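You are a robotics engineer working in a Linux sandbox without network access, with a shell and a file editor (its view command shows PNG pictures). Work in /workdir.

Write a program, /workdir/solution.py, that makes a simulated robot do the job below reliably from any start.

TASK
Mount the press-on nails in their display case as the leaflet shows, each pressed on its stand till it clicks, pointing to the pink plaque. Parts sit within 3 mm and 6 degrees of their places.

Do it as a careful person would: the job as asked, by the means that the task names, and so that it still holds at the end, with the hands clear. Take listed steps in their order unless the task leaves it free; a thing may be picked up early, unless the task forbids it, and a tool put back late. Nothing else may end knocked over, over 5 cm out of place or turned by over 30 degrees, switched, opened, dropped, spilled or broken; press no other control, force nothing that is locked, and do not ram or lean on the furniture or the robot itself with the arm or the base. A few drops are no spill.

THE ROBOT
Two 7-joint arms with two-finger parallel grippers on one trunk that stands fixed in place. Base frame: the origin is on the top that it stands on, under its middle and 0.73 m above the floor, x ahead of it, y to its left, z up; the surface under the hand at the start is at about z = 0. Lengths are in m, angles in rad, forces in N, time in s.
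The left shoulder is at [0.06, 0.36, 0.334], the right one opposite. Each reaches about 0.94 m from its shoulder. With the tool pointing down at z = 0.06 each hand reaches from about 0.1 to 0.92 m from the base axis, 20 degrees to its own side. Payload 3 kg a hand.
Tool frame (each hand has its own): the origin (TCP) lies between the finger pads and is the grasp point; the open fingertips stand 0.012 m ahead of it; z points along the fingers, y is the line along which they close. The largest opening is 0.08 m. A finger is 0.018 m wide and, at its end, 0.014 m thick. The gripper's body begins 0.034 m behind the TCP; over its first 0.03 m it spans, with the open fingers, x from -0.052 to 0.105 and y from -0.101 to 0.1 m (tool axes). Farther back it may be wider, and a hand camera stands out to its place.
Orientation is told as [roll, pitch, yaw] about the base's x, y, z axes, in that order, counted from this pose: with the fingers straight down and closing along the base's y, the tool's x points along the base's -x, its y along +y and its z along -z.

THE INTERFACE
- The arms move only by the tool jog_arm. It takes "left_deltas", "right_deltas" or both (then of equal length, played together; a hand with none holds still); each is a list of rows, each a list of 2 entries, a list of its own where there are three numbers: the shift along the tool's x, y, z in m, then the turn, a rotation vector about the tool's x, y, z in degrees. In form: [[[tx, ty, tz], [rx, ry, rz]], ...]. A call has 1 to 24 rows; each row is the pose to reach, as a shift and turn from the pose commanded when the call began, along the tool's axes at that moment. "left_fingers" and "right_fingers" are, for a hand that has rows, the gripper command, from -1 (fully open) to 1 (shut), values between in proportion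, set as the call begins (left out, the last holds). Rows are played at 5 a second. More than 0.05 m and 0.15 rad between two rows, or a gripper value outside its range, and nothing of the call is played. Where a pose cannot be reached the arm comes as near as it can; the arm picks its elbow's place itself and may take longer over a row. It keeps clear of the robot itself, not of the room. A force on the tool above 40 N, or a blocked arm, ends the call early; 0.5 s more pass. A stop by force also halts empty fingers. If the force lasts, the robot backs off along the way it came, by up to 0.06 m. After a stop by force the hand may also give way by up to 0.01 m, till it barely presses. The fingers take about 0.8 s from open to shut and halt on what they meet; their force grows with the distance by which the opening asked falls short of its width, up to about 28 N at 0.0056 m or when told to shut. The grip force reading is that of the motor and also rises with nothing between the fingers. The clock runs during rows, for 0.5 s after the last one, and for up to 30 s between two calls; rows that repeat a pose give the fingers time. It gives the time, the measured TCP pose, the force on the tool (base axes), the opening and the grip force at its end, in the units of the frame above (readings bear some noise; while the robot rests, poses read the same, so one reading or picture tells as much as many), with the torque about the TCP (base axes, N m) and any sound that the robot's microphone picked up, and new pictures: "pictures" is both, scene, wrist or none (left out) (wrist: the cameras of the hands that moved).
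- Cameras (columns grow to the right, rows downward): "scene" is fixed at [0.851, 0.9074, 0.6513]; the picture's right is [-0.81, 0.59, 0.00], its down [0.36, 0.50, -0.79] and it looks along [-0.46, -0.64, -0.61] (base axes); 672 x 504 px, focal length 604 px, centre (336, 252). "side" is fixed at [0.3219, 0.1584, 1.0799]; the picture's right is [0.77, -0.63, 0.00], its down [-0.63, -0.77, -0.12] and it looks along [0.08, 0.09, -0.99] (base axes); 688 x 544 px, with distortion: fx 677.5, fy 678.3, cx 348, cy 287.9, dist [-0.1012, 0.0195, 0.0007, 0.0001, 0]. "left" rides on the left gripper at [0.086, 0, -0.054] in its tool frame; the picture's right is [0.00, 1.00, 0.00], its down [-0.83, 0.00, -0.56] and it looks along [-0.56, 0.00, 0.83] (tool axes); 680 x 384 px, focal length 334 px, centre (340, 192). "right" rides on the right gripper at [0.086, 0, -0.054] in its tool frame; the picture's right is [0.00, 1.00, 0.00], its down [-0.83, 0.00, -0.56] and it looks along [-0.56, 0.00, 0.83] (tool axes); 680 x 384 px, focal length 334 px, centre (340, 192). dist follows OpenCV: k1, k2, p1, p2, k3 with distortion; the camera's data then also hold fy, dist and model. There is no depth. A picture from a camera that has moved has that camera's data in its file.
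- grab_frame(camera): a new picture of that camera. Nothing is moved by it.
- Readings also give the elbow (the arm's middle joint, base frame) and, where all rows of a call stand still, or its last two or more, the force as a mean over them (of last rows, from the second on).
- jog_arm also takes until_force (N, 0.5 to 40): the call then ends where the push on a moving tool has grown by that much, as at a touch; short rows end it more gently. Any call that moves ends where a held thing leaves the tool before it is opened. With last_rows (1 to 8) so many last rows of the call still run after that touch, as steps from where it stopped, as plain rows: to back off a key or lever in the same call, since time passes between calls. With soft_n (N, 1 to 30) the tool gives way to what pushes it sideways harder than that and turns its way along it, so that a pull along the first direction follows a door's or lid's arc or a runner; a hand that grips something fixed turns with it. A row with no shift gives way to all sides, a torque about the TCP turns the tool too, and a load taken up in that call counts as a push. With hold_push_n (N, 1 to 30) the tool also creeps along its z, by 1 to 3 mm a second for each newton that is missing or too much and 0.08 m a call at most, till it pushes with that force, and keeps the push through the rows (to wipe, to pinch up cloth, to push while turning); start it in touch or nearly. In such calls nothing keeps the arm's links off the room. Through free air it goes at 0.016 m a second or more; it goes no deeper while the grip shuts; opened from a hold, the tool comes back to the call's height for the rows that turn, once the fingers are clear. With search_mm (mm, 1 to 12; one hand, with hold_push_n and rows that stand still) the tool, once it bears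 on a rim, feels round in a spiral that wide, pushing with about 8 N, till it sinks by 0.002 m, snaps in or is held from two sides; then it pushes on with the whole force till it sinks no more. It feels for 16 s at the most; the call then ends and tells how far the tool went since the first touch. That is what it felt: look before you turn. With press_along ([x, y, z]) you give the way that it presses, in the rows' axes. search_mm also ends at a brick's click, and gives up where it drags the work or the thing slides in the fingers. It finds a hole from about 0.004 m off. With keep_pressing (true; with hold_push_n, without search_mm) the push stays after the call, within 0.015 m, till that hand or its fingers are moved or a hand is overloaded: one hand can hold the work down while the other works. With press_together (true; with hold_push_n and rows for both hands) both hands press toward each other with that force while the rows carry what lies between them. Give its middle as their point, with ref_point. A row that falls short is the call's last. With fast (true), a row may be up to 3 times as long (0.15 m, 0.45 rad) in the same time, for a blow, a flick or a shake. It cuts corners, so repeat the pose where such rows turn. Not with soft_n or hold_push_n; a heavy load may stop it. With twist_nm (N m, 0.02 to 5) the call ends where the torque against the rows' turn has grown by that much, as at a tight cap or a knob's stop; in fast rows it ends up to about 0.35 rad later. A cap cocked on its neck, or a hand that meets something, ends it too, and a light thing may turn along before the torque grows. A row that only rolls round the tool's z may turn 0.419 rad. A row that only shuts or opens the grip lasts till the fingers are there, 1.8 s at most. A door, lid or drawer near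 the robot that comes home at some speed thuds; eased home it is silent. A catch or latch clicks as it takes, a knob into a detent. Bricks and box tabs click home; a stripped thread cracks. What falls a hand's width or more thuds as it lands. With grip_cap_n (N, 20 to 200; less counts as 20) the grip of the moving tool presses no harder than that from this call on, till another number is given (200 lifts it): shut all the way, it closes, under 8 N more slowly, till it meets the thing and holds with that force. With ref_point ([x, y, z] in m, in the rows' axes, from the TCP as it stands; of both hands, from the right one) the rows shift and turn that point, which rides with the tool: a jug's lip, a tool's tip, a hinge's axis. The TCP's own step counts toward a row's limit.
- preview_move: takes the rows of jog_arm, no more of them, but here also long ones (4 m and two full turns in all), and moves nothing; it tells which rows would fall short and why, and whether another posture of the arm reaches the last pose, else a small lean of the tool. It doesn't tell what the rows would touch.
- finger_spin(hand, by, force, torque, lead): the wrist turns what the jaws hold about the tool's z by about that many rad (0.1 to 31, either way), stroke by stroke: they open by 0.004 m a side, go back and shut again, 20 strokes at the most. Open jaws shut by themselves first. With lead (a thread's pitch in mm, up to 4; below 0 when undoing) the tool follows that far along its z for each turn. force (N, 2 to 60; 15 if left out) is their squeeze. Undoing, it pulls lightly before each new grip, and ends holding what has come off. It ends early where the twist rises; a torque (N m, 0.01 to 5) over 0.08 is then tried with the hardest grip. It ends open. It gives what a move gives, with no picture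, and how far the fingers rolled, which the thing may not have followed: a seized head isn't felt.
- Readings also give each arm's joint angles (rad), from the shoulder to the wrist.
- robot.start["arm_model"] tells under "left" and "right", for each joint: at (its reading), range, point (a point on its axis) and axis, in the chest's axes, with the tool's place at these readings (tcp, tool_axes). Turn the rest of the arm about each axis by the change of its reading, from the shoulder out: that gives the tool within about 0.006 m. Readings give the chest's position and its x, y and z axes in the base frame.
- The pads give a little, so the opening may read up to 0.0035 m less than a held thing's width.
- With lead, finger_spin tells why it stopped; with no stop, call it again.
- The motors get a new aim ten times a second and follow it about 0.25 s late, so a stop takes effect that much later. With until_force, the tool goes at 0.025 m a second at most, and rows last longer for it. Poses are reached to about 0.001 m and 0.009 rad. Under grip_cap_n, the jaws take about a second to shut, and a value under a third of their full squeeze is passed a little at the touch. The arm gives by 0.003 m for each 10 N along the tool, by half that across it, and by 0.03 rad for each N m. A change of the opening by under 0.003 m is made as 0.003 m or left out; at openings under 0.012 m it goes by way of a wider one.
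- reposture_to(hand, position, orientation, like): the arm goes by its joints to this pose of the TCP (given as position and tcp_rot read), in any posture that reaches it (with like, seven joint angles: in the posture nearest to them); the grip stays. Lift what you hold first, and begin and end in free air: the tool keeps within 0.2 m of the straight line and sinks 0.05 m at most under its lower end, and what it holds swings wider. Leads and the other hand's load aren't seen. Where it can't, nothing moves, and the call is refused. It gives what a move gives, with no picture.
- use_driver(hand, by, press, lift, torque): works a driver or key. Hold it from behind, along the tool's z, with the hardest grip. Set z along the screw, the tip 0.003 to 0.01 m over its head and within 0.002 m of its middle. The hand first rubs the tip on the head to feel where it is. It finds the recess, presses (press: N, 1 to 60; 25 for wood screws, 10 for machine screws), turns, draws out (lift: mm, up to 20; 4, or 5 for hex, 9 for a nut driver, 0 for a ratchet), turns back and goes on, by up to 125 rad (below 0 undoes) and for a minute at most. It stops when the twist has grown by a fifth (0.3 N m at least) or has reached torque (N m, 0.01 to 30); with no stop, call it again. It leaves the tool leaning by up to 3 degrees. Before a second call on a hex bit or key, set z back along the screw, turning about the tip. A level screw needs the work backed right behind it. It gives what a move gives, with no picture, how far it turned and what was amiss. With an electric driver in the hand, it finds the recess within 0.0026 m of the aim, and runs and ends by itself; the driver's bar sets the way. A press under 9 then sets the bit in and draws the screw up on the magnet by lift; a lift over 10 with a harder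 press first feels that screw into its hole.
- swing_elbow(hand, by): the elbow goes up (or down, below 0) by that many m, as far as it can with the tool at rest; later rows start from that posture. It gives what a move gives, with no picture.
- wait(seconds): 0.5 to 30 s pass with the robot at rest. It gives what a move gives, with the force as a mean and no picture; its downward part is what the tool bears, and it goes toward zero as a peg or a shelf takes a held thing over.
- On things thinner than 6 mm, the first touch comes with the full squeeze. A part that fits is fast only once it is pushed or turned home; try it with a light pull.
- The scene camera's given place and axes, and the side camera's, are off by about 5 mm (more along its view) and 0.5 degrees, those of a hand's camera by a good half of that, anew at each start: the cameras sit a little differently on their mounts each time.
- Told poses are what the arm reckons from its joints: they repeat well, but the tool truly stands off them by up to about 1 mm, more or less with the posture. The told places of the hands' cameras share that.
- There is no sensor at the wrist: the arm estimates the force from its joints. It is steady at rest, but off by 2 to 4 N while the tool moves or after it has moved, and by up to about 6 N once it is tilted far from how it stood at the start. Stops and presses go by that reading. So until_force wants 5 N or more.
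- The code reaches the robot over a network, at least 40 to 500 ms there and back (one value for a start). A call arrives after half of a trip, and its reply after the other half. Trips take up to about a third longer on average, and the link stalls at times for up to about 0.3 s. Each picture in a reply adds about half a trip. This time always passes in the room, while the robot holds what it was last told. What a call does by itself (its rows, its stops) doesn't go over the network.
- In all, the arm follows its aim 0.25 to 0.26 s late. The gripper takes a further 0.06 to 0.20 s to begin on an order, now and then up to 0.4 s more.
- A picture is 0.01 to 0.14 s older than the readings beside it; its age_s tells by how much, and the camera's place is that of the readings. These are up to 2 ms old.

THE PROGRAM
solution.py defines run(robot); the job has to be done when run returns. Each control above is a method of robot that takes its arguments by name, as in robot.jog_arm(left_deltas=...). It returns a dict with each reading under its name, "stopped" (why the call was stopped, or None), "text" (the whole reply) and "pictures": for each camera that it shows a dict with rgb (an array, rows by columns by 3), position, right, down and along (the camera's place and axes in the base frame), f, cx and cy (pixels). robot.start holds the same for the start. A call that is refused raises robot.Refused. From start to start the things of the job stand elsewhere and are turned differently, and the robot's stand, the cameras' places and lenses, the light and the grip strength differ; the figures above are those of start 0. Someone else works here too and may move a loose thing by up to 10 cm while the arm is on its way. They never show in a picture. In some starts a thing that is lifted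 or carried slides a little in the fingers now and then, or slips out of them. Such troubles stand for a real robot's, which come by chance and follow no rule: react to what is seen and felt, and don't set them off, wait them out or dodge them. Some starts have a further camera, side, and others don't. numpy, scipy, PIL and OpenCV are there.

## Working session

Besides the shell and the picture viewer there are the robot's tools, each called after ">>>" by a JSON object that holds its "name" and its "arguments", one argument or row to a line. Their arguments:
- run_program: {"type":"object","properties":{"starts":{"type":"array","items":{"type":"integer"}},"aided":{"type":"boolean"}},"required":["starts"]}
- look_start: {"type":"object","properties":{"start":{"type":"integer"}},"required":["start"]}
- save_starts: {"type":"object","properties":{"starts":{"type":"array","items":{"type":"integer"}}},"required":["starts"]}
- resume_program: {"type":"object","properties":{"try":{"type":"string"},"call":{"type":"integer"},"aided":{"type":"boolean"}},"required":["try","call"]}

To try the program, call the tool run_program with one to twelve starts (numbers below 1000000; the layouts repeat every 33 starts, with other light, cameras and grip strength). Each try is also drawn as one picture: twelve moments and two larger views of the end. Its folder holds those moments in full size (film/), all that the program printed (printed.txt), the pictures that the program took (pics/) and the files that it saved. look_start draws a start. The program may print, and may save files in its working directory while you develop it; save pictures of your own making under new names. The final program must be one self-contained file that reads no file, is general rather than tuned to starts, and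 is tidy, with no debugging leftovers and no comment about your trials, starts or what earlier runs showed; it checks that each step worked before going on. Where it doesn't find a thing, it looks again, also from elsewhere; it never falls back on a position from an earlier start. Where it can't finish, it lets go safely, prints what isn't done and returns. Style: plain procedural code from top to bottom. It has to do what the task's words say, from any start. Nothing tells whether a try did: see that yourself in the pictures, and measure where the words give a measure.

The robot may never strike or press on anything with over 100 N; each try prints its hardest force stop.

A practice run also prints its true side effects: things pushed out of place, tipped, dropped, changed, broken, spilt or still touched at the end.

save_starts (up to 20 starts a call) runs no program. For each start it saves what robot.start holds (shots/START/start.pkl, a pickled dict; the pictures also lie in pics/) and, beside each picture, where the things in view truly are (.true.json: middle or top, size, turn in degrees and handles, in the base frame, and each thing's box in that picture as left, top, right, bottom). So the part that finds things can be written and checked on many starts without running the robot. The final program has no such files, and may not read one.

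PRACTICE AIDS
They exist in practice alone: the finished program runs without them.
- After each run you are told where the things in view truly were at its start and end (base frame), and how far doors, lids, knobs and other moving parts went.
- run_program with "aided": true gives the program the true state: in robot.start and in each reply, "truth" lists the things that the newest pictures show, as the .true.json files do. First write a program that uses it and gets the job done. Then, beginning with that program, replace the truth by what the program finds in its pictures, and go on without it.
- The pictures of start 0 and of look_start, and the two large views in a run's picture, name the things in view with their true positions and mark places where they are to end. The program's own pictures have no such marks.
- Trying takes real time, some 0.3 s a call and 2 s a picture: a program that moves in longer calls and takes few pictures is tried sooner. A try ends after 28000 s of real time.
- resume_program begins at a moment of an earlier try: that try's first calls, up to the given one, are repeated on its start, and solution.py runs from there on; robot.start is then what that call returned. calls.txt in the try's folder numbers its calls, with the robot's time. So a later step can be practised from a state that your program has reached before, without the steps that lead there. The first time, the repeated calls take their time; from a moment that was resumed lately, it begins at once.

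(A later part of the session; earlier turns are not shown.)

```bash
cd /workdir; cat src/c_plan.py
```

```text
# ---------------------------------------------------------------- choosing postures

HOVER = at(z=0.09)
HAND_BALLS = ARM_BALLS[ARM_BALLS[:, 0] == 6, 1:]


def finger_balls(opening):
    return np.array([[0, side * (opening / 2 + out), z, radius] for side in (1, -1)
                     for out, z, radius in ((0.007, 0.004, 0.008), (0.007, -0.005, 0.008), (0.013, -0.018, 0.012))])


def ball_gap(tools, balls, planes):
    """How far some balls that ride with the tool stay from these solids, over all the poses."""
    return min((distance_to(planes, placed(tool, balls[:, :3])) - balls[:, 3]).min() for tool in tools)


def room_gap(hand, joints, planes):
    """For each posture, how far the arm stays from the room."""
    centres = arm_balls(hand, joints)[:, 3:]
    return (np.minimum(distance_to(planes, centres), centres[..., 2]) - ARM_BALLS[3:, 4]).min(1)


def rest_posture(hand):
    """Folded out of the other arm's way."""
    if hand == state["near"]:
        return np.array([-1.3, -0.1, 0, 2.3, 0, 0.95, -0.8])
    return np.array([0.15, -0.95, 0, 2.85, 0, 1.25, -0.6])


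def awkwardness(hand, joints, planes, least_slack):
    """For each posture, how awkward it is; endless if it can't be used."""
    slack = np.minimum(joints - LOW, HIGH - joints).min(1)
    own, room = own_gap(hand, joints, rest_posture(OTHER[hand])), room_gap(hand, joints, planes)
    cost = (4 * np.maximum(0.25 - slack, 0) + 40 * np.maximum(0.035 - own, 0) + 900 * np.maximum(0.011 - own, 0)
            + 60 * np.maximum(0.015 - room, 0) + 0.5 * np.maximum(np.abs(joints[:, 4]) - 0.8, 0)
            + 0.3 * np.abs(joints[:, 2]) + 3 * np.maximum(0.8 - joints[:, 3], 0)
            + 4 * (np.abs(joints[:, 4]) > 2) * (joints[:, 3] > 2.75))
    return np.where((slack > least_slack) & (own > -0.004) & (room > 0.003) & (joints[:, 3] > 0.62), cost, np.inf)


def usable_postures(hand, tool, planes):
    """The postures in which the arm can be sent to a tool pose, and what each costs."""
    joints = postures(hand, tool)
    slack = np.minimum(joints - LOW, HIGH - joints).min(1)
    joints = joints[(joints[:, 0] > -1.9) & (np.abs(joints[:, 2]) < 1.5) & (slack > 0.14)]
    cost = awkwardness(hand, joints, planes, 0.14) if len(joints) else np.zeros(0)
    cost += 12 * sum(other == hand and apart(pose, tool) < 0.02 and np.trace(pose[:3, :3].T @ tool[:3, :3]) > 2.985
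                     for other, pose in state["failed"])
    return joints[cost < np.inf], cost[cost < np.inf]


def reach(hand, tool, planes, opening):
    """The cost of working at a pose, and the posture from which to go down to it."""
    way, balls = [at(z=rise) @ tool for rise in (0, 0.03, 0.06)], finger_balls(opening)
    off_trunk = gaps(placed(tool, balls[:, :3]), balls[:, 3], TRUNK_BALLS[:, :3], TRUNK_BALLS[:, 4])
    fingers = min(ball_gap(way, balls, planes), off_trunk)
    if fingers < 0.0005 or ball_gap(way, HAND_BALLS, planes) < 0.003:
        return np.inf, None
    high, high_cost = usable_postures(hand, HOVER @ tool, planes)
    if not len(high):
        return np.inf, None
    low = lowered(hand, high, HOVER[2, 3])
    cost = awkwardness(hand, low, planes, 0.05) + 0.5 * high_cost + 4 * np.maximum(np.abs(low - high).max(1) - 0.3, 0)
    cost += 60 * max(0.008 - fingers, 0) + 1000 * max(0.003 - fingers, 0)
    return cost.min(), high[cost.argmin()] if cost.min() < np.inf else None


def finger_drop(tool):
    """How far the fingertips reach below the tool's origin."""
    return -(box(0.017, 0, 0, 0.0123) @ tool[2, :3]).min()


def tips_at(point, yaw, lean, gap=0.0007):
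    """The tool's pose with the fingertips down to a point; if it leans, their ends pass it by this gap."""
    tool = at(*point, yaw, lean) @ DOWNWARD @ at(lean and math.copysign(0.0085, lean) - gap / lean, 0, -0.0123)
    tool[2, 3] = point[2] + finger_drop(tool)
    return tool


def width_across(name):
    """The width of a thing where it is gripped."""
    if name in NAILS:
        return 2 * points_of(name)[:, 0].max()
    return {"stand": 0.012, "cover": 0.054, "base": 0.0695, "rack": 0.004}[name.split()[0]]


def by_ends(name, hold):
    """Whether a hold has a nail's two ends between the fingers."""
    return name in NAILS and abs(hold[1, 1]) > 0.95


def holds(name, pose, planes):
    """The ways to hold a resting thing: what each costs, the tool's pose in the thing's axes, the opening before."""
    if name in NAILS and not is_perched(pose):
        return lying_nail_holds(name, pose, planes)
    lengthwise, spare, leans = pose[:3, 0], 0.022, (0, 0.25, -0.2)
    if name in NAILS:
        grips, lengthwise, spare = [(0, at(0, 0.002, -0.003))], pose[:3, 1], 0.008
        leans = (0, 0.15, -0.15, 0.3, -0.3, 0.45, -0.42, 0.6)
    elif name in STANDS and is_upright(pose):
        grips = [(0, at(z=0.021)), (2, at(z=0.027)), (4, at(z=0.031))]
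        leans = (0, 0.25, -0.25, 0.5, -0.45, 0.75, -0.7, 0.9, 1, 1.1)
    elif name in STANDS:
        grips, lengthwise, spare = [(0, at(z=0.0225))], pose[:3, 2], 0.012
        leans = (-0.42, -0.3, -0.15, 0, 0.3, 0.6)
    elif name == "cover":
        upper = at(0, 0.022 * pose[2, 1], 0.034 + 0.018 * pose[2, 2])
        grips = [(30 * abs(x), at(x) @ upper) for x in (0, -0.03, 0.03, -0.06, 0.06, -0.09, 0.09)]
        leans += (0.5, -0.45, 0.75, 1)
        spare += 0.004 * is_on_side(pose)
    elif name == "base":
        grips = [(10 * abs(x), at(x, 0, 0.009)) for x in (0, -0.05, 0.05, -0.09, 0.09)]
        leans += (0.5, -0.45)
    else:
        grips, lengthwise, spare = [(0, rib @ at(z=-0.007)) for rib in free_ribs()], pose[:3, 1], 0.013
    found, opening = [], min(width_across(name) + spare, 0.08)
    itself = bounds(placed(pose, points_of(name)), yaw_of(pose))[None]
    for extra, grip in grips:
        point = (pose @ grip)[:3, 3]
        for yaw in math.atan2(lengthwise[1], lengthwise[0]) + np.array([0, math.pi]):
            floor = max(floor_under(placed(at(*point, yaw), (0, side * opening / 2, 0)), planes) for side in (1, -1))
            for lean in leans if floor < point[2] + 0.002 else ():
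                tool = at(*point, yaw, lean) @ DOWNWARD @ at(z=-0.008 if lean > 1 else -0.004)
                tool[2, 3] = max(tool[2, 3], floor + finger_drop(tool) + 0.001)
                if name != "cover" or ball_gap([tool], HAND_BALLS, itself) > 0.003:
                    found.append((extra + 3 * abs(lean), inverse(pose) @ tool, opening))
    return found


def lying_nail_holds(name, pose, planes):
    """A nail on its back is taken by its sides; face up, these lie on the ground, so its ends are better."""
    tips = floor_under(pose[:3, 3], planes) + 0.0013
    sides, ends = (*placed(pose, (0, 0.002, 0))[:2], tips), (*pose[:2, 3], tips)
    ways = [(4 * is_upright(pose), sides, yaw, width_across(name) + 0.008) for yaw in (math.pi / 2, -math.pi / 2)]
    ways += [(0, ends, yaw, END_OPENING) for yaw in (0, math.pi) if is_upright(pose)]
    leans = (0, 0.15, -0.15, 0.3, -0.3, 0.45) if is_upright(pose) else (0, 0.15, -0.15)
    return [(extra + 6 * abs(lean), inverse(pose) @ tips_at(point, yaw_of(pose) + yaw, lean), opening)
            for extra, point, yaw, opening in ways for lean in leans]


def span(name, pose, yaw, planes):
    """The box round a lying thing along some yaw: least corner (at the fingertips' height), middle, far corner."""
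    points = placed(pose, points_of(name)) @ turn(2, yaw)
    low, middle, high = np.linspace(points.min(0), points.max(0), 3)
    low[2] = max(low[2], floor_under(pose[:3, 3] + (0, 0, 0.003), planes)) + 0.0017
    return low, middle, high


def rough_holds(name, pose, planes):
    """The ways to get a small thing out of a tight spot, gripped from any side; a lying stand also by its foot."""
    best_yaw, found = math.pi / 2 * (name in NAILS and not is_upright(pose)), []
    for yaw in np.arange(0, 6.2, math.pi / 6):
        if best_yaw and abs(math.sin(yaw)) < 0.1:  # the ends of a nail on its back would wedge under the fingers
            continue
        axes = turn(2, yaw_of(pose) + yaw)
        low, middle, high = span(name, pose, yaw_of(pose) + yaw, planes)
        cost = 2 * abs(math.sin(2 * yaw)) + 4 * abs(math.sin(yaw - best_yaw))
        grips = [(4e4 * shift ** 2, middle[0] + shift, 0) for shift in (0.005, -0.005, 0.009, -0.009)]
        foot = [placed(pose, (0, 0, 0.003)) @ axes[:, 0]] if name in STANDS and abs(math.sin(yaw)) < 0.6 else []
        for along, lean in itertools.product([middle[0]] + foot, (0, 0.3, -0.3, 0.45, -0.45, 0.6)):
            grips.append((3 * abs(lean) + 50 * abs(along - middle[0]), along, lean))
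        closed_pads = finger_balls(high[1] - low[1] - 0.005)[1::3]
        for extra, along, lean in grips:
            tool = tips_at(axes @ (along, middle[1], low[2]), yaw_of(pose) + yaw, lean)
            if ball_gap([at(z=0.015) @ tool], closed_pads, planes) > 0:  # else they could catch under a mounted nail
                found.append((cost + extra, inverse(pose) @ tool, high[1] - low[1] + 0.007))
    return found


def touches(name, pose, planes):
    """The ways to set the shut fingertips, or one of the open ones, on a nail's crest, right over its stand."""
    return [(max(40 * lean, -80 * lean) + abs(math.cos(yaw)) + 30 * abs(aside),
             tips_at((0, 0.0018, 0.0039), yaw, lean, 0.0002) @ at(y=aside), max(2 * abs(aside) - 0.011, 0))
            for yaw in np.arange(0, 6.2, math.pi / 6) for lean in (0, 0.1, -0.1, 0.25, -0.25, 0.45)
            for aside in (0, 0.025, -0.025, 0.045, -0.045)]


def rubs(name, pose, planes):
    """The ways to set the shut fingertips on a lying nail so as to drag it."""
    return [(3 * abs(lean) + 500 * short,
             inverse(pose) @ tips_at(placed(at(*pose[:3, 3], yaw), (short, 0, 0.0035)), yaw, lean), 0)
            for yaw in np.arange(0, 6.2, math.pi / 8) for lean in (0, 0.3, -0.3, 0.45, -0.45, 0.6, 0.8, 1)
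            for short in ((0, 0.003) if lean > 0.5 else (0,))]


def shoves(name, pose, planes):
    """The ways to set one fingertip or both behind a lying thing so as to push it, each with the goal it leads to."""
    beside = min(state["things"]["base"], state["things"]["rack"], key=lambda other: apart(other, pose))
    fingers = [(quarter, 0, 0) for quarter in range(4)] + [(0, 0.008, 0), (2, 0.008, 0)]
    fingers += [(quarter, 0.022, centre) for quarter in (0, 2) for centre in (0.018, -0.018)]
    found = []
    for way in yaw_of(beside) + np.arange(0, 6.2, math.pi / 12):
        axes, (low, middle, high) = turn(2, way), span(name, pose, way, planes)
        path = np.outer(np.linspace(0, 0.075, 11), axes[:, 0])
        lack, feet = crowding(name, (pose[:3, 3] + path) * (1, 1, 0), 0.09), feet_gap(pose[:3, 3] + path)
        for (quarter, opening, centre), lean, aside in itertools.product(
                fingers, (0, 0.3, 0.6, 0.9, 1.1), (0, 0.004, -0.004, 0.008, -0.008)):
            overhang = math.pi / 2 - lean if quarter == 2 and lean else lean * (quarter == 0)
            behind = (0.017 if quarter % 2 else 0.005 if lean else 0.012) + (high[2] - low[2]) * math.tan(overhang)
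            point = axes @ (low[0] - behind, middle[1] + centre + aside, low[2])
            tool, balls = tips_at(point, way + quarter * math.pi / 2, lean), finger_balls(opening)
            room = distance_to(planes, placed(tool, balls[:, :3]) + path[:, None]) - balls[:, 3]
            steps = np.cumprod(room.min(1) > 0.001).sum() - 1
            if steps * 0.0075 > behind + 0.009 and feet[steps] > min(feet[0], 0.06) and lack[steps] < lack[0] + 0.008:
                cost = (60 * lack[steps] + 4 * lean + 4 * overhang ** 2 + 6e4 * aside ** 2
                        + 200 * abs(opening - 0.008) + 0.4 * (10 - steps))
                found.append((cost, inverse(pose) @ tool, opening, at(*path[steps]) @ pose))
    return found


def roll_path(pose, way):
    """The shifts by which a fingertip rolls the toppled cover over its lower edge, pressing lightly, and leaves it."""
    tip = np.array((-0.007, 0, 0.054) if is_on_side(pose) else (0, 0, 0.068))
    arc = [turn(1, angle) @ tip * (0.95 + 0.025 * angle ** 2) - tip for angle in np.linspace(0, 1.35, 17)]
    return [at(*turn(2, way) @ point) for point in arc + [arc[-1] + (0.03, 0, 0)]]


def rolls(name, pose, planes):
    """The ways to set the shut fingertips on the toppled cover, by its rim, each with the goal of their path."""
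    found, (inset, leans) = [], (0.012, (0.6, -0.55)) if is_on_side(pose) else (0.001, (0, 0.1, -0.1))
    for way in yaw_of(pose) + np.array([math.pi / 2, -math.pi / 2]):
        axes, (_, middle, (edge, _, height)) = turn(2, way), span(name, pose, way, planes)
        lack = crowding(name, (box(height, 0.2, 0, 0) + (edge + height, middle[1], 0)) @ axes.T, 0.06).max()
        for aside, lean in itertools.product((0, 0.04, -0.04), leans) if axes[:, 0] @ pose[:3, 2] < 0.5 else ():
            tool = at(*axes @ (edge - inset, middle[1] + aside, height), way + math.pi * (lean < 0), lean) @ DOWNWARD
            cost = 100 * lack + 40 * abs(aside) + abs(lean - leans[0])
            found.append((cost, inverse(pose) @ tool @ at(z=-0.012), 0, roll_path(pose, way)[-1] @ pose))
    return found


def alike(name, pose):
    """The poses in which a thing is just as it is in this one."""
    return turned(pose, 1 if not is_upright(pose) else 24 if name in STANDS else 2 if name == "cover" else 1)


def cheapest(hand, poses, hold, planes, opening):
    """Of some poses of a held thing, the handiest: its cost, the posture above it and the pose."""
    return min(((*reach(hand, pose @ hold, planes, opening), pose) for pose in poses), key=lambda option: option[0])


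def obstacles(name, goal, things):
    """The solids for a hand that takes a thing to a goal: neither the thing nor the stand that it goes on."""
    return solids({other: pose for other, pose in things.items()
                   if other != name and (other not in STANDS or name not in NAILS or apart(pose, goal) > 0.005)})


def plan_transfer(name, goals, things, limit=np.inf, manner=holds):
    """The handiest way to take a thing to one of some goals, if there is one that costs less than the limit."""
    planes = obstacles(name, goals[0], things)
    later = obstacles(name, goals[0], without(things, *riders(name)))
    ways = manner(name, things[name], planes)
    if len(alike(name, things[name])) > 1:
        ways = [way for way in ways if way[1][0, 0] < 0]
    options = [(extra + 0.6 * (hand != state["near"]), hand, *way) for hand in SIDE for extra, *way in ways]
    best = {"cost": np.inf, "name": name}
    for extra, hand, hold, opening, *own_goals in sorted(options, key=lambda option: option[0]):
        if extra + 0.3 > min(best["cost"], limit):
            break
        pick, joints, pose = cheapest(hand, alike(name, things[name]), hold, planes, opening)
        if extra + pick < min(best["cost"], limit):
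            put, _, goal = cheapest(hand, own_goals or goals, hold, later, opening - 0.002)
            if extra + pick + put < min(best["cost"], limit):
                best = {"cost": extra + pick + put, "name": name, "hand": hand, "hold": hold, "opening": opening,
                        "joints": joints, "pose": pose, "goal": goal, "manner": manner}
    return best


def plan_meeting(hand, name, hold):
    """Where the two hands can face each other, with a nail's hollow side toward the hand that holds it.

    Gives that hand's posture, the other's posture a little way off, and the other's hold on the nail's ends."""
    planes, other, options = solids(without(state["things"], name)), OTHER[hand], []
    for along, height, slant in itertools.product((0.36, 0.48), (0.17, 0.28), (0, 0.4, 0.8)):
        for spin in np.arange(0.2, 6.2, math.pi / 4):
            nail = (at(*room_point(along, 0.08, height), -SIDE[state["near"]] * slant, roll=SIDE[hand] * math.pi / 2)
                    @ at(yaw=spin))
            giving, giving_cost = usable_postures(hand, nail @ hold, planes)
            for ends in turned(at(z=0.007) @ DOWNWARD, 2) if len(giving) else ():
                waiting, waiting_cost = usable_postures(other, nail @ ends @ at(z=-0.09), planes)
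                taking_cost = usable_postures(other, nail @ ends, planes)[1]
                if len(waiting) and len(taking_cost):
                    options.append((giving_cost.min() + waiting_cost.min() + taking_cost.min() + 5 * height,
                                    giving[giving_cost.argmin()], waiting[waiting_cost.argmin()], ends))
    if not options:
        raise Trouble("the hands can't meet")
    log("meeting cost %.1f" % min(option[0] for option in options))
    return min(options, key=lambda option: option[0])[1:]


def crowding(name, spots, room):
    """What some places lack of this much room for a thing, and of a fair distance from the robot and the edge."""
    feet = np.linalg.norm(spots[:, None, :2] - TRUNK_BALLS[[0, 5, 10], :2], axis=-1).min(1)
    free = distance_to(solids(without(state["things"], name)), spots)
    return (np.maximum(room - free, 0) + np.maximum(0.3 - feet, 0) / 2
            + 3 * np.maximum(TABLE_EDGE + 0.1 - spots @ state["inward"], 0))


def feet_gap(points):
    """How far each of some points is from the robot's feet, seen from above."""
    return (np.linalg.norm(points[..., None, :2] - FEET[:, :2], axis=-1) - FEET[:, 2]).min(-1)


def clearance(points, planes):
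    """How far some points on the table stay from these solids and from the robot's feet."""
    return min(distance_to(planes, points).min(), feet_gap(points).min())


def sweeps(name, pose, planes):
    """The ways to set the cover's end down over a lying thing or behind it, each with the direction to go on in."""
    found = []
    for way, side in itertools.product(np.arange(0, 6.2, math.pi / 24), (1, -1)):
        low, middle, high = span(name, pose, way, planes)
        edge, over = (low if side > 0 else high)[1], (0, 0.5, 1, 1.57) if high[1] - low[1] < 0.04 else ()
        settings = [(low[0] + 0.097, edge + 0.02 * side, angle) for angle in over]
        settings += [(x + 0.097, edge - 0.033 * side, 1.57) for x in (low[0], middle[0] + 0.003)]
        settings += [(high[0] + 0.111, middle[1] + y * side, math.pi) for y in (0.005, 0.022)]
        found += [(at(yaw=way) @ at(x, y), turn(2, way + side * angle)[:, 0]) for x, y, angle in settings]
    return found


def plan_sweep(name):
    """How to set the cover down by a lying thing, and the pull that takes that to a roomier place."""
    things, pose, options = state["things"], state["things"][name], []
    planes, best = solids(without(things, name, "cover")), {"cost": np.inf}
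    rim = np.array([[x, y, 0.005] for x in np.linspace(-0.105, 0.105, 18) for y in (-0.027, 0, 0.027)])
    for start, direction in sweeps(name, pose, planes):
        path = np.outer(np.linspace(0, 0.13, 14), direction)
        lack = crowding(name, (pose[:3, 3] + path) * (1, 1, 0), 0.05)
        swept, outside = placed(start, rim) + path[:, None], (abs(between(start, pose)[:2]) > (0.105, 0.027)).any()
        cost = 200 * lack + 6 * outside + 700 * max(0.014 - feet_gap(swept).min(), 0)
        options += [(cost[steps], start, at(*path[steps])) for steps in (4, 7, 10, 13)
                    if lack[steps] < lack[0] - 0.005 and clearance(swept[[0, steps]], planes) > 0.004
                    and clearance(swept[:steps], planes[2:]) > 0.004]
    for extra, start, pull in sorted(options, key=lambda option: option[0])[::len(options) // 150 + 1]:
        plan = plan_transfer("cover", alike("cover", start), things, best["cost"] - extra)
        if plan["cost"] < np.inf:
            plan["cost"] += extra + reach(plan["hand"], pull @ plan["goal"] @ plan["hold"], planes, 0.056)[0]
            best = min(best, dict(plan, pull=pull), key=lambda option: option["cost"])
    return best


def ways_out(name):
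    """The roomiest of the poses to which a lying nail can be dragged."""
    pose, shifts = state["things"][name], rings((0.07, 0))
    paths = pose[:3, 3] + (0, 0, 0.004) + np.linspace(0.2 * shifts, shifts, 12)
    gap = distance_to(solids(without(state["things"], name)), paths).min(0)
    lack = crowding(name, paths[-1] * (1, 1, 0), 0.09) + 10 * np.maximum(0.012 - gap, 0)
    return [at(*shift) @ pose for shift in shifts[lack < lack.min() + 0.025]]


def free_spots(name, room):
    """Places on the table this far from everything else: near the thing, near the base and between the arms."""
    things, found = state["things"], []
    spots = np.array([room_point(along, inward, 0.005) for along in np.arange(0.05, 0.85, 0.04)
                      for inward in np.arange(TABLE_EDGE + 0.14, 0.32, 0.04)])
    lack = crowding(name, spots, room)
    for middle in (things[name][:3, 3], things.get("base", things[name])[:3, 3], (0.4, 0, 0), (0.4, 0, 0)):
        spot = spots[(10 * lack + np.linalg.norm(spots - middle, axis=1)).argmin()]
        found.append(at(*spot[:2]))
        lack[np.linalg.norm(spots - spot, axis=1) < 0.09] = np.inf
    return found


def riders(name):
    """The nails that go with a thing when it is slid: those on the rack's ribs and those lying on its board."""
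    return [nail for nail, pose in state["things"].items()
            if name == "rack" and nail in NAILS and (is_on_rib(pose) or abs(pose[2, 3] - ON_BOARD) < 0.002)]


def moved_to(name, pose):
    """The things as they would be with one of them elsewhere."""
    things = state["things"]
    return {**things, **{other: pose @ inverse(things[name]) @ things[other] for other in [name] + riders(name)}}


def is_on_rib(pose):
    return abs(pose[2, 3] - ON_RIB) < 0.004


def is_perched(pose):
    """Whether a nail rests on a rib or on a stand."""
    return is_on_rib(pose) or abs(pose[2, 3] - ON_STAND) < 0.005


def is_covered():
    """Whether the cover is on the base or over it."""
    things = state["things"]
    return "cover" in things and "base" in things and apart(things["cover"], things["base"]) < 0.04


def has_fallen(name):
    """Whether a stand or a nail has left its first place and lies about."""
    return name in state["last seen"] and (name in STANDS or name in NAILS and not is_perched(state["things"][name]))


def small_shifts(name, distance=0.04):
    """Poses to which the base or the rack can be slid while staying this close to where it was found."""
    home, things = state["home"][name], state["things"]
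    others = solids(without(things, name, *riders("rack")))
    rim = points_of(name) * (1, 1, 0) + (0, 0, 0.005)
    poses = [at(distance * math.cos(way), distance * math.sin(way)) @ home @ at(yaw=yaw)
             for yaw in (0, 0.22, -0.22, 0.42, -0.42) for way in np.arange(0, 6.2, math.pi / 4)]
    poses += [home @ at(yaw=yaw) for yaw in (0.42, -0.42)]
    needed = min(0.008, clearance(placed(things[name], rim), others) - 0.001)

    def gap(pose, share):
        return clearance(placed(things[name] @ nudge(share * between(things[name], pose)), rim), others)

    return [pose for pose in poses if all(gap(pose, share) > needed for share in (0.35, 0.7, 1))]
```

```bash
cd /workdir; cat src/g_job.py
```

```text
# ---------------------------------------------------------------- handling things

def close_on(plan):
    """Shut the fingers and give the opening asked; on a nail no further than needed, lest they ride up on it."""
    name, hand = plan["name"], plan["hand"]
    least = END_GRIP if by_ends(name, plan["hold"]) else width_across(name) - 0.007 if name in NAILS else 0
    stepwise = name in NAILS and plan["manner"] is rough_holds
    for asked in [*np.arange(width_of(hand) - 0.011, least + 0.003, -0.0035)] * stepwise + [least]:
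        set_fingers(hand, asked)
        if width_of(hand) > asked + 0.0012:
            break
    return asked


def sight(plan, views):
    """Where a thing is that is about to be gripped; of a nail's poses that are gripped alike, the planned one."""
    name, pose, rough = plan["name"], confirm(plan["name"], views), plan["manner"] is rough_holds
    if name in NAILS and (rough or not is_upright(pose)):
        same = rivals(name, pose) if rough and not by_ends(name, plan["hold"]) else turned(pose, 2)
        note(name, min(same, key=lambda rival: difference(rival, plan["pose"])))
    return state["things"][name]


def straddle(hand, tool):
    """Feel the way down on both sides of a cover that sits askew on the base, and push it to the middle."""
    set_fingers(hand, 0.08)
    for aside in (0, 0.017, -0.017):
        move(hand, at(z=0.006) @ state["aim"][hand], at(z=0.038) @ tool @ at(y=aside))
        if not touch_down(hand, 0.031, 5):
            move(hand, at(z=0.007) @ tool, tool, step=0.002, until_force=12)
            return
    forget("cover")
    raise Trouble("the fingers don't get round the cover")


def grip(plan):
    """Close the fingers on a thing as planned; tells whether it lay where the plan has it."""
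    name, hand, hold, things = plan["name"], plan["hand"], plan["hold"], state["things"]
    log("plan", name, hand, "cost %.1f" % plan["cost"], "lean %.2f" % math.asin((plan["pose"] @ hold)[2, 0]))
    things[name] = plan["pose"]
    state["fumbles"][name] += 1
    learn_camera(hand)
    travel(hand, plan["joints"])
    set_fingers(hand, plan["opening"])
    views = [look(hand)]
    tool = sight(plan, views) @ hold
    if difference(tool, plan["pose"] @ hold) > 0.015:
        return False
    move(hand, at(z=0.06) @ tool, at(z=0.035 if name in (*STANDS, "cover") else 0.02) @ tool, until_force=12)
    pose = sight(plan, views + [look(hand)])
    if difference(pose @ hold, tool) > 0.008:
        return False
    tool = pose @ hold
    if name in NAILS and not is_perched(pose) and is_upright(pose) != by_ends(name, hold):
        move(hand, at(z=0.008) @ tool, step=0.005, until_force=12)
        if not touch_down(hand, 0.018):
            raise Trouble(f"there is nothing under the {name}")
    elif name == "cover" and is_covered():
        straddle(hand, tool)
    else:
        move(hand, at(z=0.015) @ tool, tool, step=0.005, until_force=12)
        if name in NAILS:
            home_in(hand, tool, 0.0008, 0.00025 if is_perched(pose) else 0.001)
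    log("before grip", between(tool_of(hand), tool))
    plan["asked"] = close_on(plan)
    expected = 0.03 if by_ends(name, hold) else 0.068 if name == "cover" and is_on_side(pose) else width_across(name)
    log("after grip", between(tool_of(hand), tool), width_of(hand), "asked", plan["asked"], plan["manner"].__name__)
    misfit = plan["manner"] is holds and not -0.0045 < width_of(hand) - expected < 0.002
    if misfit or width_of(hand) < plan["asked"] + 0.0012:
        set_fingers(hand, plan["opening"])
        forget(name)
        raise Trouble(f"the fingers didn't get the {name}")
    state["fumbles"][name] = 0
    return True


def pick(plan, tries=0):
    """Take a thing up, for so many tries at its place in the base; tells whether it is in the hand."""
    name, hand, things = plan["name"], plan["hand"], state["things"]
    if not grip(plan):
        return False
    hold = inverse(things[name]) @ tool_of(hand)
    hold = hold @ at(y=inverse(hold)[1, 3])
    state["held"] = {"hand": hand, "name": name, "opening": plan["opening"], "hold": hold, "as taken": hold,
                     "rest": things[name], "tries": tries, "asked": plan["asked"], "width": width_of(hand)}
    aim = state["aim"][hand]
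    move(hand, at(z=0.012) @ aim, step=0.004)
    jog(hand, HOVER @ aim)
    return True


def carry(goals):
    """Bring the held thing above the handiest of some goals, and give that goal."""
    held = state["held"]
    planes = obstacles(held["name"], goals[0], state["things"])
    _, joints, goal = cheapest(held["hand"], goals, held["hold"], planes, held["opening"] - 0.002)
    log("carry cost %.1f" % _)
    if joints is None:
        held["tries"] = 0
        raise Trouble(f"the place for the {held['name']} is out of reach")
    travel(held["hand"], joints)
    return goal


def let_go(hand, name):
    """Open the fingers and rise; where a stand may have come out with its nail on, they have to pass that too."""
    state["held"], with_nail = None, name in STANDS and state["clicked"] - set(state["placed"])
    set_fingers(hand, 0.037 if with_nail else min(width_of(hand) + 0.008, 0.08))
    move(hand, at(z=0.02) @ state["aim"][hand], step=0.005)
    jog(hand, at(z=0.07) @ state["aim"][hand])


def table_goals(name, posture, turns=12):
    """Poses in which a thing can be left on the table in some posture, clear of the other things."""
    planes = solids(without(state["things"], name))
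    goals = [goal for spot in free_spots(name, 0.14 if name == "cover" else 0.07)
             for goal in turned(spot @ grounded(name, posture), turns)]
    gaps = [clearance(placed(goal, points_of(name)) * (1, 1, 0) + (0, 0, 0.005), planes) for goal in goals]
    return [goal for goal, gap in zip(goals, gaps) if gap >= min(0.02, max(gaps) - 0.003)]


def lower(goals):
    """Bring the held thing down onto the table at the handiest of some goals, and give that goal."""
    held, goal = state["held"], carry(goals)
    move(held["hand"], at(z=0.05) @ goal @ held["hold"], until_force=12)
    if not touch_down(held["hand"], 0.028):
        touch_down(held["hand"], 0.03)
    return goal


def set_down(goals=None):
    """Leave the held thing on the table, as it was taken if no goals are given, and look at it anew."""
    held = state["held"]
    state["things"][held["name"]] = lower(goals or table_goals(held["name"], held["rest"]))
    state["held"] = None
    forget(held["name"])
    let_go(held["hand"], held["name"])


def hand_over():
    """Pass the held nail to the other hand, which takes it from its top side."""
    held = state["held"]
    hand, other, name = held["hand"], OTHER[held["hand"]], held["name"]
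    giving, waiting, ends = plan_meeting(hand, name, held["hold"])
    set_fingers(other, END_OPENING)
    travel(hand, giving)
    follow_route(other, waiting)
    check_hold(look(hand))
    tool = state["things"][name] @ ends
    try:
        move(other, tool @ at(z=-0.03), tool, step=0.01, until_force=12)
        set_fingers(other, END_GRIP)
        log("hand over", between(tool_of(other), tool), width_of(other))
        if not END_GRIP + 0.0007 < width_of(other) < 0.03:
            raise Trouble(f"the {other} hand didn't get the {name} nail")
        state["held"] = dict(held, hand=other, hold=ends, opening=END_OPENING, rest=np.eye(4),
                             asked=END_GRIP, width=width_of(other))
    finally:
        empty = OTHER[state["held"]["hand"]] if state["held"] else other
        set_fingers(empty, width_of(empty) + 0.012)
        jog(empty, state["aim"][empty] @ at(z=-0.09))


def drag(plan):
    """Move a lying thing along with the fingertips, set on it or behind it; the cover is rolled onto its rim."""
    name, hand = plan["name"], plan["hand"]
    log("plan", plan["manner"].__name__, name, hand, "cost %.1f" % plan["cost"], "lean %.2f" % math.asin((plan["pose"] @ plan["hold"])[2, 0]))
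    learn_camera(hand)
    travel(hand, plan["joints"])
    set_fingers(hand, 0.05)
    off = (confirm(name, [look(hand)]) - plan["pose"])[:2, 3]
    if plan["manner"] is shoves and np.linalg.norm(off) > 0.005:
        return
    tool = at(*off * (plan["manner"] is not shoves)) @ plan["pose"] @ plan["hold"]
    shift = plan["goal"] @ inverse(plan["pose"])
    forget(name)
    set_fingers(hand, plan["opening"])
    move(hand, at(z=0.05) @ tool, at(z=0.008) @ tool, until_force=12)
    if plan["manner"] is shoves:
        move(hand, tool, step=0.002, until_force=6)
        jog(hand, shift @ tool, step=0.004, until_force=6)
    elif plan["manner"] is rolls:
        touch_down(hand, 0.014, 5)
        path = roll_path(plan["pose"], math.atan2(shift[1, 3], shift[0, 3]))
        jog(hand, *(step @ state["aim"][hand] for step in path), step=0.007, until_force=30)
    elif touch_down(hand, 0.014, 5) and tool_of(hand)[2, 3] < tool[2, 3] + 0.003:
        jog(hand, shift @ state["aim"][hand], step=0.004, hold_push_n=6, press_along=(-tool[2, :3]).tolist())
    state["last seen"][name] = at(*(tool_of(hand) - tool)[:2, 3]) @ plan["pose"]
    jog(hand, at(z=0.02) @ state["aim"][hand], step=0.005)


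def sweep_out(name, plan):
    """Set the cover down by a lying thing that no hand can reach, and sweep the thing out with it."""
    hand = plan["hand"]
    if not pick(plan):
        return
    lower([plan["goal"]])
    log("plan sweep", name, "cost %.1f" % plan["cost"], state["things"][name][:2, 3], plan["pull"][:2, 3], between(plan["goal"], state["things"][name])[:2], "cover z", state["things"]["cover"][2, 3])
    state["things"][name], eased = plan["pull"] @ state["things"][name], at(z=0.001) @ state["aim"][hand]
    jog(hand, eased, plan["pull"] @ eased, step=0.007, until_force=16)
    jog(hand, at(z=0.05) @ state["aim"][hand], step=0.005)
    rise(hand, 0.16)
    set_down()
    forget(name)


def fetch(name):
    """Get a thing out of a tight spot; one that has fallen is dragged, gripped anyhow, pushed or swept, by turns."""
    things, state["fumbles"][name] = state["things"], 0
    manners = [rough_holds, shoves] if has_fallen(name) else [holds]
    if name in STANDS and is_upright(things[name]):
        del manners[1:]
    elif name in NAILS and things[name][2, 3] < 0.008:
        manners.insert(0, rubs)
    if name != "cover" and things[name][2, 3] < 0.012 and state["fetches"][name]:
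        manners.append(sweeps)
    state["fetches"][name] += 1
    for manner in np.roll(manners, 1 - state["fetches"][name]):
        goals = ways_out(name) if manner is rubs else table_goals(name, things[name])
        plan = plan_sweep(name) if manner is sweeps else plan_transfer(name, goals, things, manner=manner)
        if manner is not sweeps and plan["cost"] > 12 and make_way(name, goals, plan["cost"], manner):
            return
        if plan["cost"] < np.inf:
            state["failed"].append((plan["hand"], HOVER @ plan["pose"] @ plan["hold"]))
            if manner in (rubs, shoves):
                drag(plan)
            elif manner is sweeps:
                sweep_out(name, plan)
            elif pick(plan):
                set_down()
            return
    doubt(name)
    raise Trouble(f"the {name} is out of reach")


def take(plan, goals, tries):
    """Pick a thing up as planned or, if that is awkward, do what makes it easier; tells whether it is in the hand."""
    if plan["cost"] > (5 if tries else 9) and make_way(plan["name"], goals, plan["cost"]):
        return False
    if plan["cost"] == np.inf:
        fetch(plan["name"])
        return False
    return pick(plan, tries)


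def set_upright(name):
    """Turn a fallen nail over between the hands, or raise a fallen stand so far that it tips onto its foot."""
    goals = table_goals(name, at(pitch=0.42) if name in STANDS else state["things"][name])
    if not take(plan_transfer(name, goals, state["things"]), goals, 0):
        return
    if name in NAILS:
        hand_over()
    set_down(goals if name in STANDS else None)


def right_cover():
    """Roll the toppled cover toward its rim, once it lies where that can be done."""
    here = [state["things"]["cover"]]
    plan = plan_transfer("cover", here, state["things"], manner=rolls)
    if plan["cost"] > 7 and make_way("cover", here, plan["cost"], rolls):
        return
    if plan["cost"] == np.inf:
        doubt("cover")
        raise Trouble("there is no room to right the cover")
    drag(plan)


def slide(plan):
    """Slide the base or the rack over the table."""
    name, hand = plan["name"], plan["hand"]
    if not grip(plan):
        return
    change, before, start = plan["goal"] @ inverse(state["things"][name]), tool_of(hand), state["aim"][hand]
    end = pose_from((*(change @ start)[:2, 3], start[2, 3]), turn(2, yaw_of(change)) @ start[:3, :3])
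    jog(hand, end, step=max(0.007, apart(start, end) / 22), until_force=15)
    state["things"].update(moved_to(name, tool_of(hand) @ inverse(before) @ state["things"][name]))
    let_go(hand, name)


def make_way(name, goals, cost, manner=holds):
    """Move the cover, the rack or the thing itself, if that makes its way to the goals easier; tells whether it did."""
    things, best, limit, changes = state["things"], None, min(cost, 30), []
    if name in riders("rack") and free_ribs():
        changes.append(("rack", small_shifts("rack")))
    if name != "cover" and plan_transfer(name, goals, without(things, "cover"), limit - 1, manner)["cost"] < limit:
        changes.append(("cover", table_goals("cover", things["cover"])))
    if manner in (holds, rolls):
        changes.append((name, table_goals(name, things[name], 1 if len(alike(name, things[name])) > 2 else 6)))
    for mover, poses in changes:
        handling, weight = 3 if mover in NAILS else 1, 1 if mover == name else 1 / 3
        for pose in poses:
            after = plan_transfer(name, goals, moved_to(mover, pose), limit - handling, manner)["cost"] + handling
            if after < limit:
                plan = plan_transfer(mover, alike(mover, pose), things, (limit - after) / weight)
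                if plan["cost"] < np.inf:
                    best, limit = plan, after + weight * plan["cost"]
    log("make way", name, "%.1f -> %.1f" % (cost, limit), best and best["name"])
    if best and best["name"] == "rack":
        slide(best)
    elif best and pick(best):
        set_down(alike(best["name"], best["goal"]))
    return best is not None


def arrange_base():
    """Slide the empty base a little if that makes its holes much easier to reach; further only if it has to be."""
    def toil(base, limit):
        things = {**without(state["things"], "cover", *STANDS), "base": base}
        things.update({name: base @ seat(index) for index, name in enumerate(STANDS)})
        total = 0
        for name in ("red", "green", "blue", "purple", "white"):
            goal = base @ place_of(name)
            planes = obstacles(name, goal, things)
            place_only = min(extra + reach(hand, goal @ hold, planes, opening - 0.002)[0]
                             for extra, hold, opening in holds(name, goal, planes) for hand in SIDE)
            total += min(plan_transfer(name, [goal], things, 7)["cost"], 7 + min(place_only, 20))
            total += min(plan_transfer(name, [goal], {**things, name: goal}, 10, touches)["cost"], 10)
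            if total > limit:
                break
        return total

    things = state["things"]
    best, limit = None, toil(things["base"], np.inf) - 5
    log("base awkwardness %.1f" % (limit + 5))
    for distance, bearable in ((0.04, 12), (0.09, 65)):
        for pose in small_shifts("base", distance) if limit > bearable else []:
            after = toil(pose, limit)
            if after < limit:
                plan = plan_transfer("base", [pose], things, 3 * (limit - after))
                if plan["cost"] < np.inf:
                    best, limit = plan, after + plan["cost"] / 3
    log("base then %.1f" % limit, best is not None)
    if best:
        slide(best)
    state["base arranged"] = not best or difference(things["base"], best["goal"]) < 0.01


# ---------------------------------------------------------------- the job

def line_up(name, place):
    """Bring the held part just above its place; gives the place and the tool's pose for it."""
    held, things = state["held"], state["things"]
    hand = held["hand"]
    goal = carry(alike(name, things["base"] @ place))
    place, planned = inverse(things["base"]) @ goal, goal @ held["hold"]
    views = [look(hand)]
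    check_hold(views[0])
    tool = confirm("base", views) @ place @ held["hold"]
    if difference(tool, planned) > 0.02:
        raise Trouble("the base or the hold isn't as planned")
    move(hand, at(z=0.07) @ tool, at(z=0.058 if name == "cover" else 0.025) @ tool, until_force=12)
    views.append(look(hand))
    check_hold(views[1])
    tool = confirm("base", views) @ place @ held["hold"]
    if name == "cover":
        move(hand, at(z=0.055) @ tool, at(z=0.016) @ tool, step=0.005, until_force=8)
    move(hand, at(z=0.017) @ tool, at(z=0.0105) @ tool, step=0.004, until_force=8)
    home_in(hand, at(z=0.0105) @ tool, 0.0004, 0.0004)
    return place, tool


def sink_in(hand, tool):
    """Lower the held part till it rests in its place; where it lands on an edge, try a little aside."""
    name, above = state["held"]["name"], state["aim"][hand]
    shifts = sorted(itertools.product(range(-4, 5), (-1, 0, 1)), key=lambda shift: math.hypot(0.6 * shift[0], shift[1]))
    for shift in shifts[:19 if name == "cover" else 11 if name in STANDS or name in state["clicked"] else 1]:
        if any(shift):
            aside = at(*turn(2, yaw_of(tool)) @ (*shift, 0) * 0.001) @ above
            move(hand, above, at(z=0.003) @ aside, aside, step=0.003)
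        if not touch_down(hand, 0.0145, 5) and name in NAILS and tool_of(hand)[2, 3] < tool[2, 3] - 0.0025:
            forget(stand_in(NAILS.index(name)))
            raise Trouble(f"there is no stand under the {name} nail")
        log("lowered", shift, between(tool_of(hand), tool))
        if tool_of(hand)[2, 3] < tool[2, 3] + 0.0032:
            return
    state["held"]["tries"] -= 1
    raise Trouble(f"the {name} doesn't go in")


def settle_cover(hand):
    """One end of the cover may still ride on the lining, so ease it along both ways and let it sink each time."""
    middle, lengthwise = at(z=0.001) @ state["aim"][hand], state["things"]["base"][:3, 0]
    state["held"] = None
    for shift in (0.0045, -0.0045):
        set_fingers(hand, width_across("cover") + 0.006)
        set_fingers(hand, 0)
        jog(hand, at(z=0.001) @ state["aim"][hand], at(*shift * lengthwise) @ middle, step=0.002, until_force=15)
        jog(hand, tool_of(hand))


def feel_height(plan):
    """How much higher than planned the fingertips meet something; a first stop may be a false one."""
    hand, tool = plan["hand"], plan["pose"] @ plan["hold"]
    travel(hand, plan["joints"])
    set_fingers(hand, plan["opening"])
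    jog(hand, at(z=0.013) @ tool, until_force=8)
    for _ in range(2):
        touched = touch_down(hand, state["aim"][hand][2, 3] - tool[2, 3] + 0.007, 5)
        height = tool_of(hand)[2, 3] - tool[2, 3]
        log("felt", "%.1f" % (1000 * height), touched, hand, "cost %.1f" % plan["cost"])
        if height < 0.004:
            break
    jog(hand, at(z=0.01) @ state["aim"][hand], HOVER @ tool)
    return height if touched else min(height, 0)


def check_cover():
    """Touch the cover over the two outer nails: where its rim rides on the lining, it stands too high."""
    things = without(state["things"], "cover")
    for name in (NAILS[0], NAILS[-1]):
        things[name] = at(z=0.02) @ things[name]
        plan = plan_transfer(name, [things[name]], things, 30, touches)
        height = feel_height(plan) if plan["cost"] < np.inf else 0
        if height < -0.0045:
            forget("cover")
            raise Trouble("the cover isn't on the base")
        if height > 0.004:
            del state["placed"]["cover"]
            raise Trouble("the cover rides on the lining")


def install(name, place):
    """Put the held part in its place."""
    hand = state["held"]["hand"]
    place, tool = line_up(name, place)
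    sink_in(hand, tool)
    state["placed"][name] = place
    if name == "cover" and tool_of(hand)[2, 3] - tool[2, 3] > 0.001 - abs(state["held"]["hold"][0, 3]) / 30:
        settle_cover(hand)
    let_go(hand, name)
    if name == "cover":
        check_cover()
    else:
        review(hand, name)


def review(hand, name):
    """Look at the base and at the part that was just set in it."""
    note("base", state["things"]["base"])
    views = [look(hand)]
    confirm("base", views)
    check_placed(name, views)


def press_on(name):
    """Press a nail onto its stand with the shut fingertips, harder and harder, till it clicks."""
    things = state["things"]
    plan = plan_transfer(name, [things[name]], things, manner=touches)
    if plan["cost"] > 12 and make_way(name, [things[name]], plan["cost"], touches):
        return
    if plan["cost"] == np.inf:
        raise Trouble(f"the {name} nail is out of reach")
    hand = plan["hand"]
    log("press plan", name, hand, "cost %.1f" % plan["cost"], "lean %.2f" % math.asin(plan["hold"][2, 0]), "yaw %.0f" % math.degrees(yaw_of(plan["hold"])))
    learn_camera(hand)
    travel(hand, plan["joints"])
    set_fingers(hand, plan["opening"])
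    tool = confirm("base", [look(hand)]) @ place_of(name) @ plan["hold"]
    move(hand, at(z=0.05) @ tool, at(z=0.01) @ tool, until_force=8)
    home_in(hand, at(z=0.01) @ tool, 0.0006, 0.0008)
    touch_down(hand, 0.014, 5)
    touching = aim = state["aim"][hand]
    while name not in state["clicked"] and aim[2, 3] > touching[2, 3] - 0.025:
        aim = at(*0.8 * (touching - tool_of(hand))[:2, 3], -0.0022) @ aim
        reply = jog(hand, aim)
        log("press", between(tool_of(hand), tool), state["reading"][hand + "_wrist_force"], name in state["clicked"])
        gave_way = (tool_of(hand) @ inverse(plan["hold"]))[2, 3] < ON_STAND - 0.004
        if gave_way or reply["stopped"] or reply[hand + "_wrist_force"][2] >= 31:
            break
    jog(hand, touching, at(z=0.01) @ touching, step=0.004)
    jog(hand, HOVER @ touching)
    set_fingers(hand, 0.03)
    review(hand, name)
    if name not in state["clicked"]:
        del state["placed"][name]
        raise Trouble(f"the {name} nail didn't click")
    state["turns"][name] = 0
    state["inspected"] &= name != NAILS[-1]


def straighten(name):
    """Turn a nail that sits crooked on its stand, without lifting it."""
    plan = plan_transfer(name, [state["things"]["base"] @ place_of(name)], state["things"])
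    state["turns"][name] += 1
    log("straighten", name, "%.1f" % plan["cost"])
    if plan["cost"] < np.inf:
        slide(plan)
    state["placed"][name], state["inspected"] = place_of(name), False


def steps_left():
    """The leaflet's steps that aren't done: what each is called, the parts that would do, and their place."""
    loose = [name for name in STANDS if name not in state["placed"]]
    mounted = state["clicked"] & set(state["placed"])
    steps = [(f"stand in hole {index + 1}", loose, seat(index)) for index in range(5) if stand_in(index) is None]
    steps += [(f"{name} nail", [name], place_of(name)) for name in NAILS if name not in mounted]
    return steps if "cover" in state["placed"] else steps + [("cover", ["cover"], place_of("cover"))]


def work_on(names, place):
    """Do the next thing that brings one of these parts to a place in the base."""
    things, held = state["things"], state["held"]
    goals = alike(names[0], things["base"] @ place)
    if held:
        if held["name"] in names and held["tries"] > 0:
            install(held["name"], place)
        else:
            set_down()
        return
    if names[0] in state["placed"]:
        press_on(names[0])
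        return
    if not is_upright(things["cover"]) and ("cover" in names or state["setbacks"] < 2):
        right_cover()
        return
    shift, twist = np.linalg.norm(between(goals[0], things[names[0]]).reshape(2, 3), axis=1)
    if names[0] in NAILS and shift < 0.004 and twist < 0.6 and state["turns"][names[0]] < 4:
        straighten(names[0])
        return
    fallen = [name for name in names
              if not is_upright(things[name]) or state["fumbles"][name] > 2 and (name in STANDS or has_fallen(name))]
    names = [name for name in names if name not in fallen]
    if fallen and (not names or state["setbacks"] < 5 or things[fallen[0]][2, 3] > 0.023):
        (fetch if state["fumbles"][fallen[0]] > 2 else set_upright)(fallen[0])
        return
    plan = {"cost": np.inf, "name": names[0]}
    for name in sorted(names, key=lambda name: apart(things[name], goals[0])):
        plan = min(plan, plan_transfer(name, goals, things, plan["cost"] - 0.5), key=lambda option: option["cost"])
    take(plan, goals, 3)


def back_off():
    """Bring the hands up into free air."""
    for hand in SIDE:
        rise(hand, 0.16 if is_held("cover") else 0.12)


def begin(robot):
    """The hands start over the work, so the wall is on the side away from them."""
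    side = 1 if robot.start["left_position"][1] + robot.start["right_position"][1] > 0 else -1
    state.update({"robot": robot, "reading": dict(robot.start), "near": "left" if side > 0 else "right",
                  "along": np.array([1, side, 0]) / math.sqrt(2), "inward": np.array([1, -side, 0]) / math.sqrt(2),
                  "things": {}, "last seen": {}, "home": {}, "placed": {}, "held": None, "clicked": set(),
                  "ribs": {}, "base arranged": False, "inspected": True, "rng": np.random.default_rng(0),
                  "mistaken": [], "failed": [], "setbacks": 0,
                  **{kind: collections.Counter() for kind in ("fumbles", "fetches", "turns", "askew")},
                  "mount": {hand: CAMERA for hand in SIDE}, "calibrated": set(),
                  "table tint": {hand: np.float32([0.22, 0.03, 4.8]) for hand in SIDE}})
    state["aim"] = {hand: tool_of(hand) for hand in SIDE}


def finish():
    """Leave the hands empty and clear of everything."""
    try:
        back_off()
        if state["held"]:
            set_down()
    except (Trouble, state["robot"].Refused) as trouble:
        print(trouble)
    if state["held"]:
        hand = state["held"]["hand"]
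        state["held"] = None
        for _ in range(int(tool_of(hand)[2, 3] / 0.03) + 1):
            if jog(hand, at(z=-0.03) @ state["aim"][hand], step=0.002, until_force=6)["stopped"]:
                break
        set_fingers(hand, min(width_of(hand) + 0.008, 0.08))
    for hand in SIDE:
        rise(hand, 0.2)


def run(robot):
    begin(robot)
    for hand in SIDE:
        rise(hand, 0.34)
    effort = {}
    while steps_left():
        step, names, place = steps_left()[0]
        if step not in effort:
            state["setbacks"] = 0
        effort[step] = effort.get(step, 0) + 1
        if effort[step] > 70 or is_covered() and state["fetches"]["cover"] > 5:
            break
        try:
            back_off()
            find_missing()
            if not state["base arranged"]:
                arrange_base()
            elif is_covered() and not state["held"]:
                fetch("cover")
            elif state["placed"] and not state["inspected"] and not state["held"]:
                inspect_base()
            else:
                work_on(names, place)
        except (Trouble, robot.Refused) as trouble:
            print(f"{step}: {trouble}")
            log("TROUBLE", step, trouble)
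            state["setbacks"] += 1
            if state["held"]:
                state["held"]["tries"] -= 1
            effort[step] += 16 if str(trouble).startswith("can't find") else 1
    finish()
    if steps_left():
        print("Not done: " + ", ".join(step for step, _, _ in steps_left()))
```

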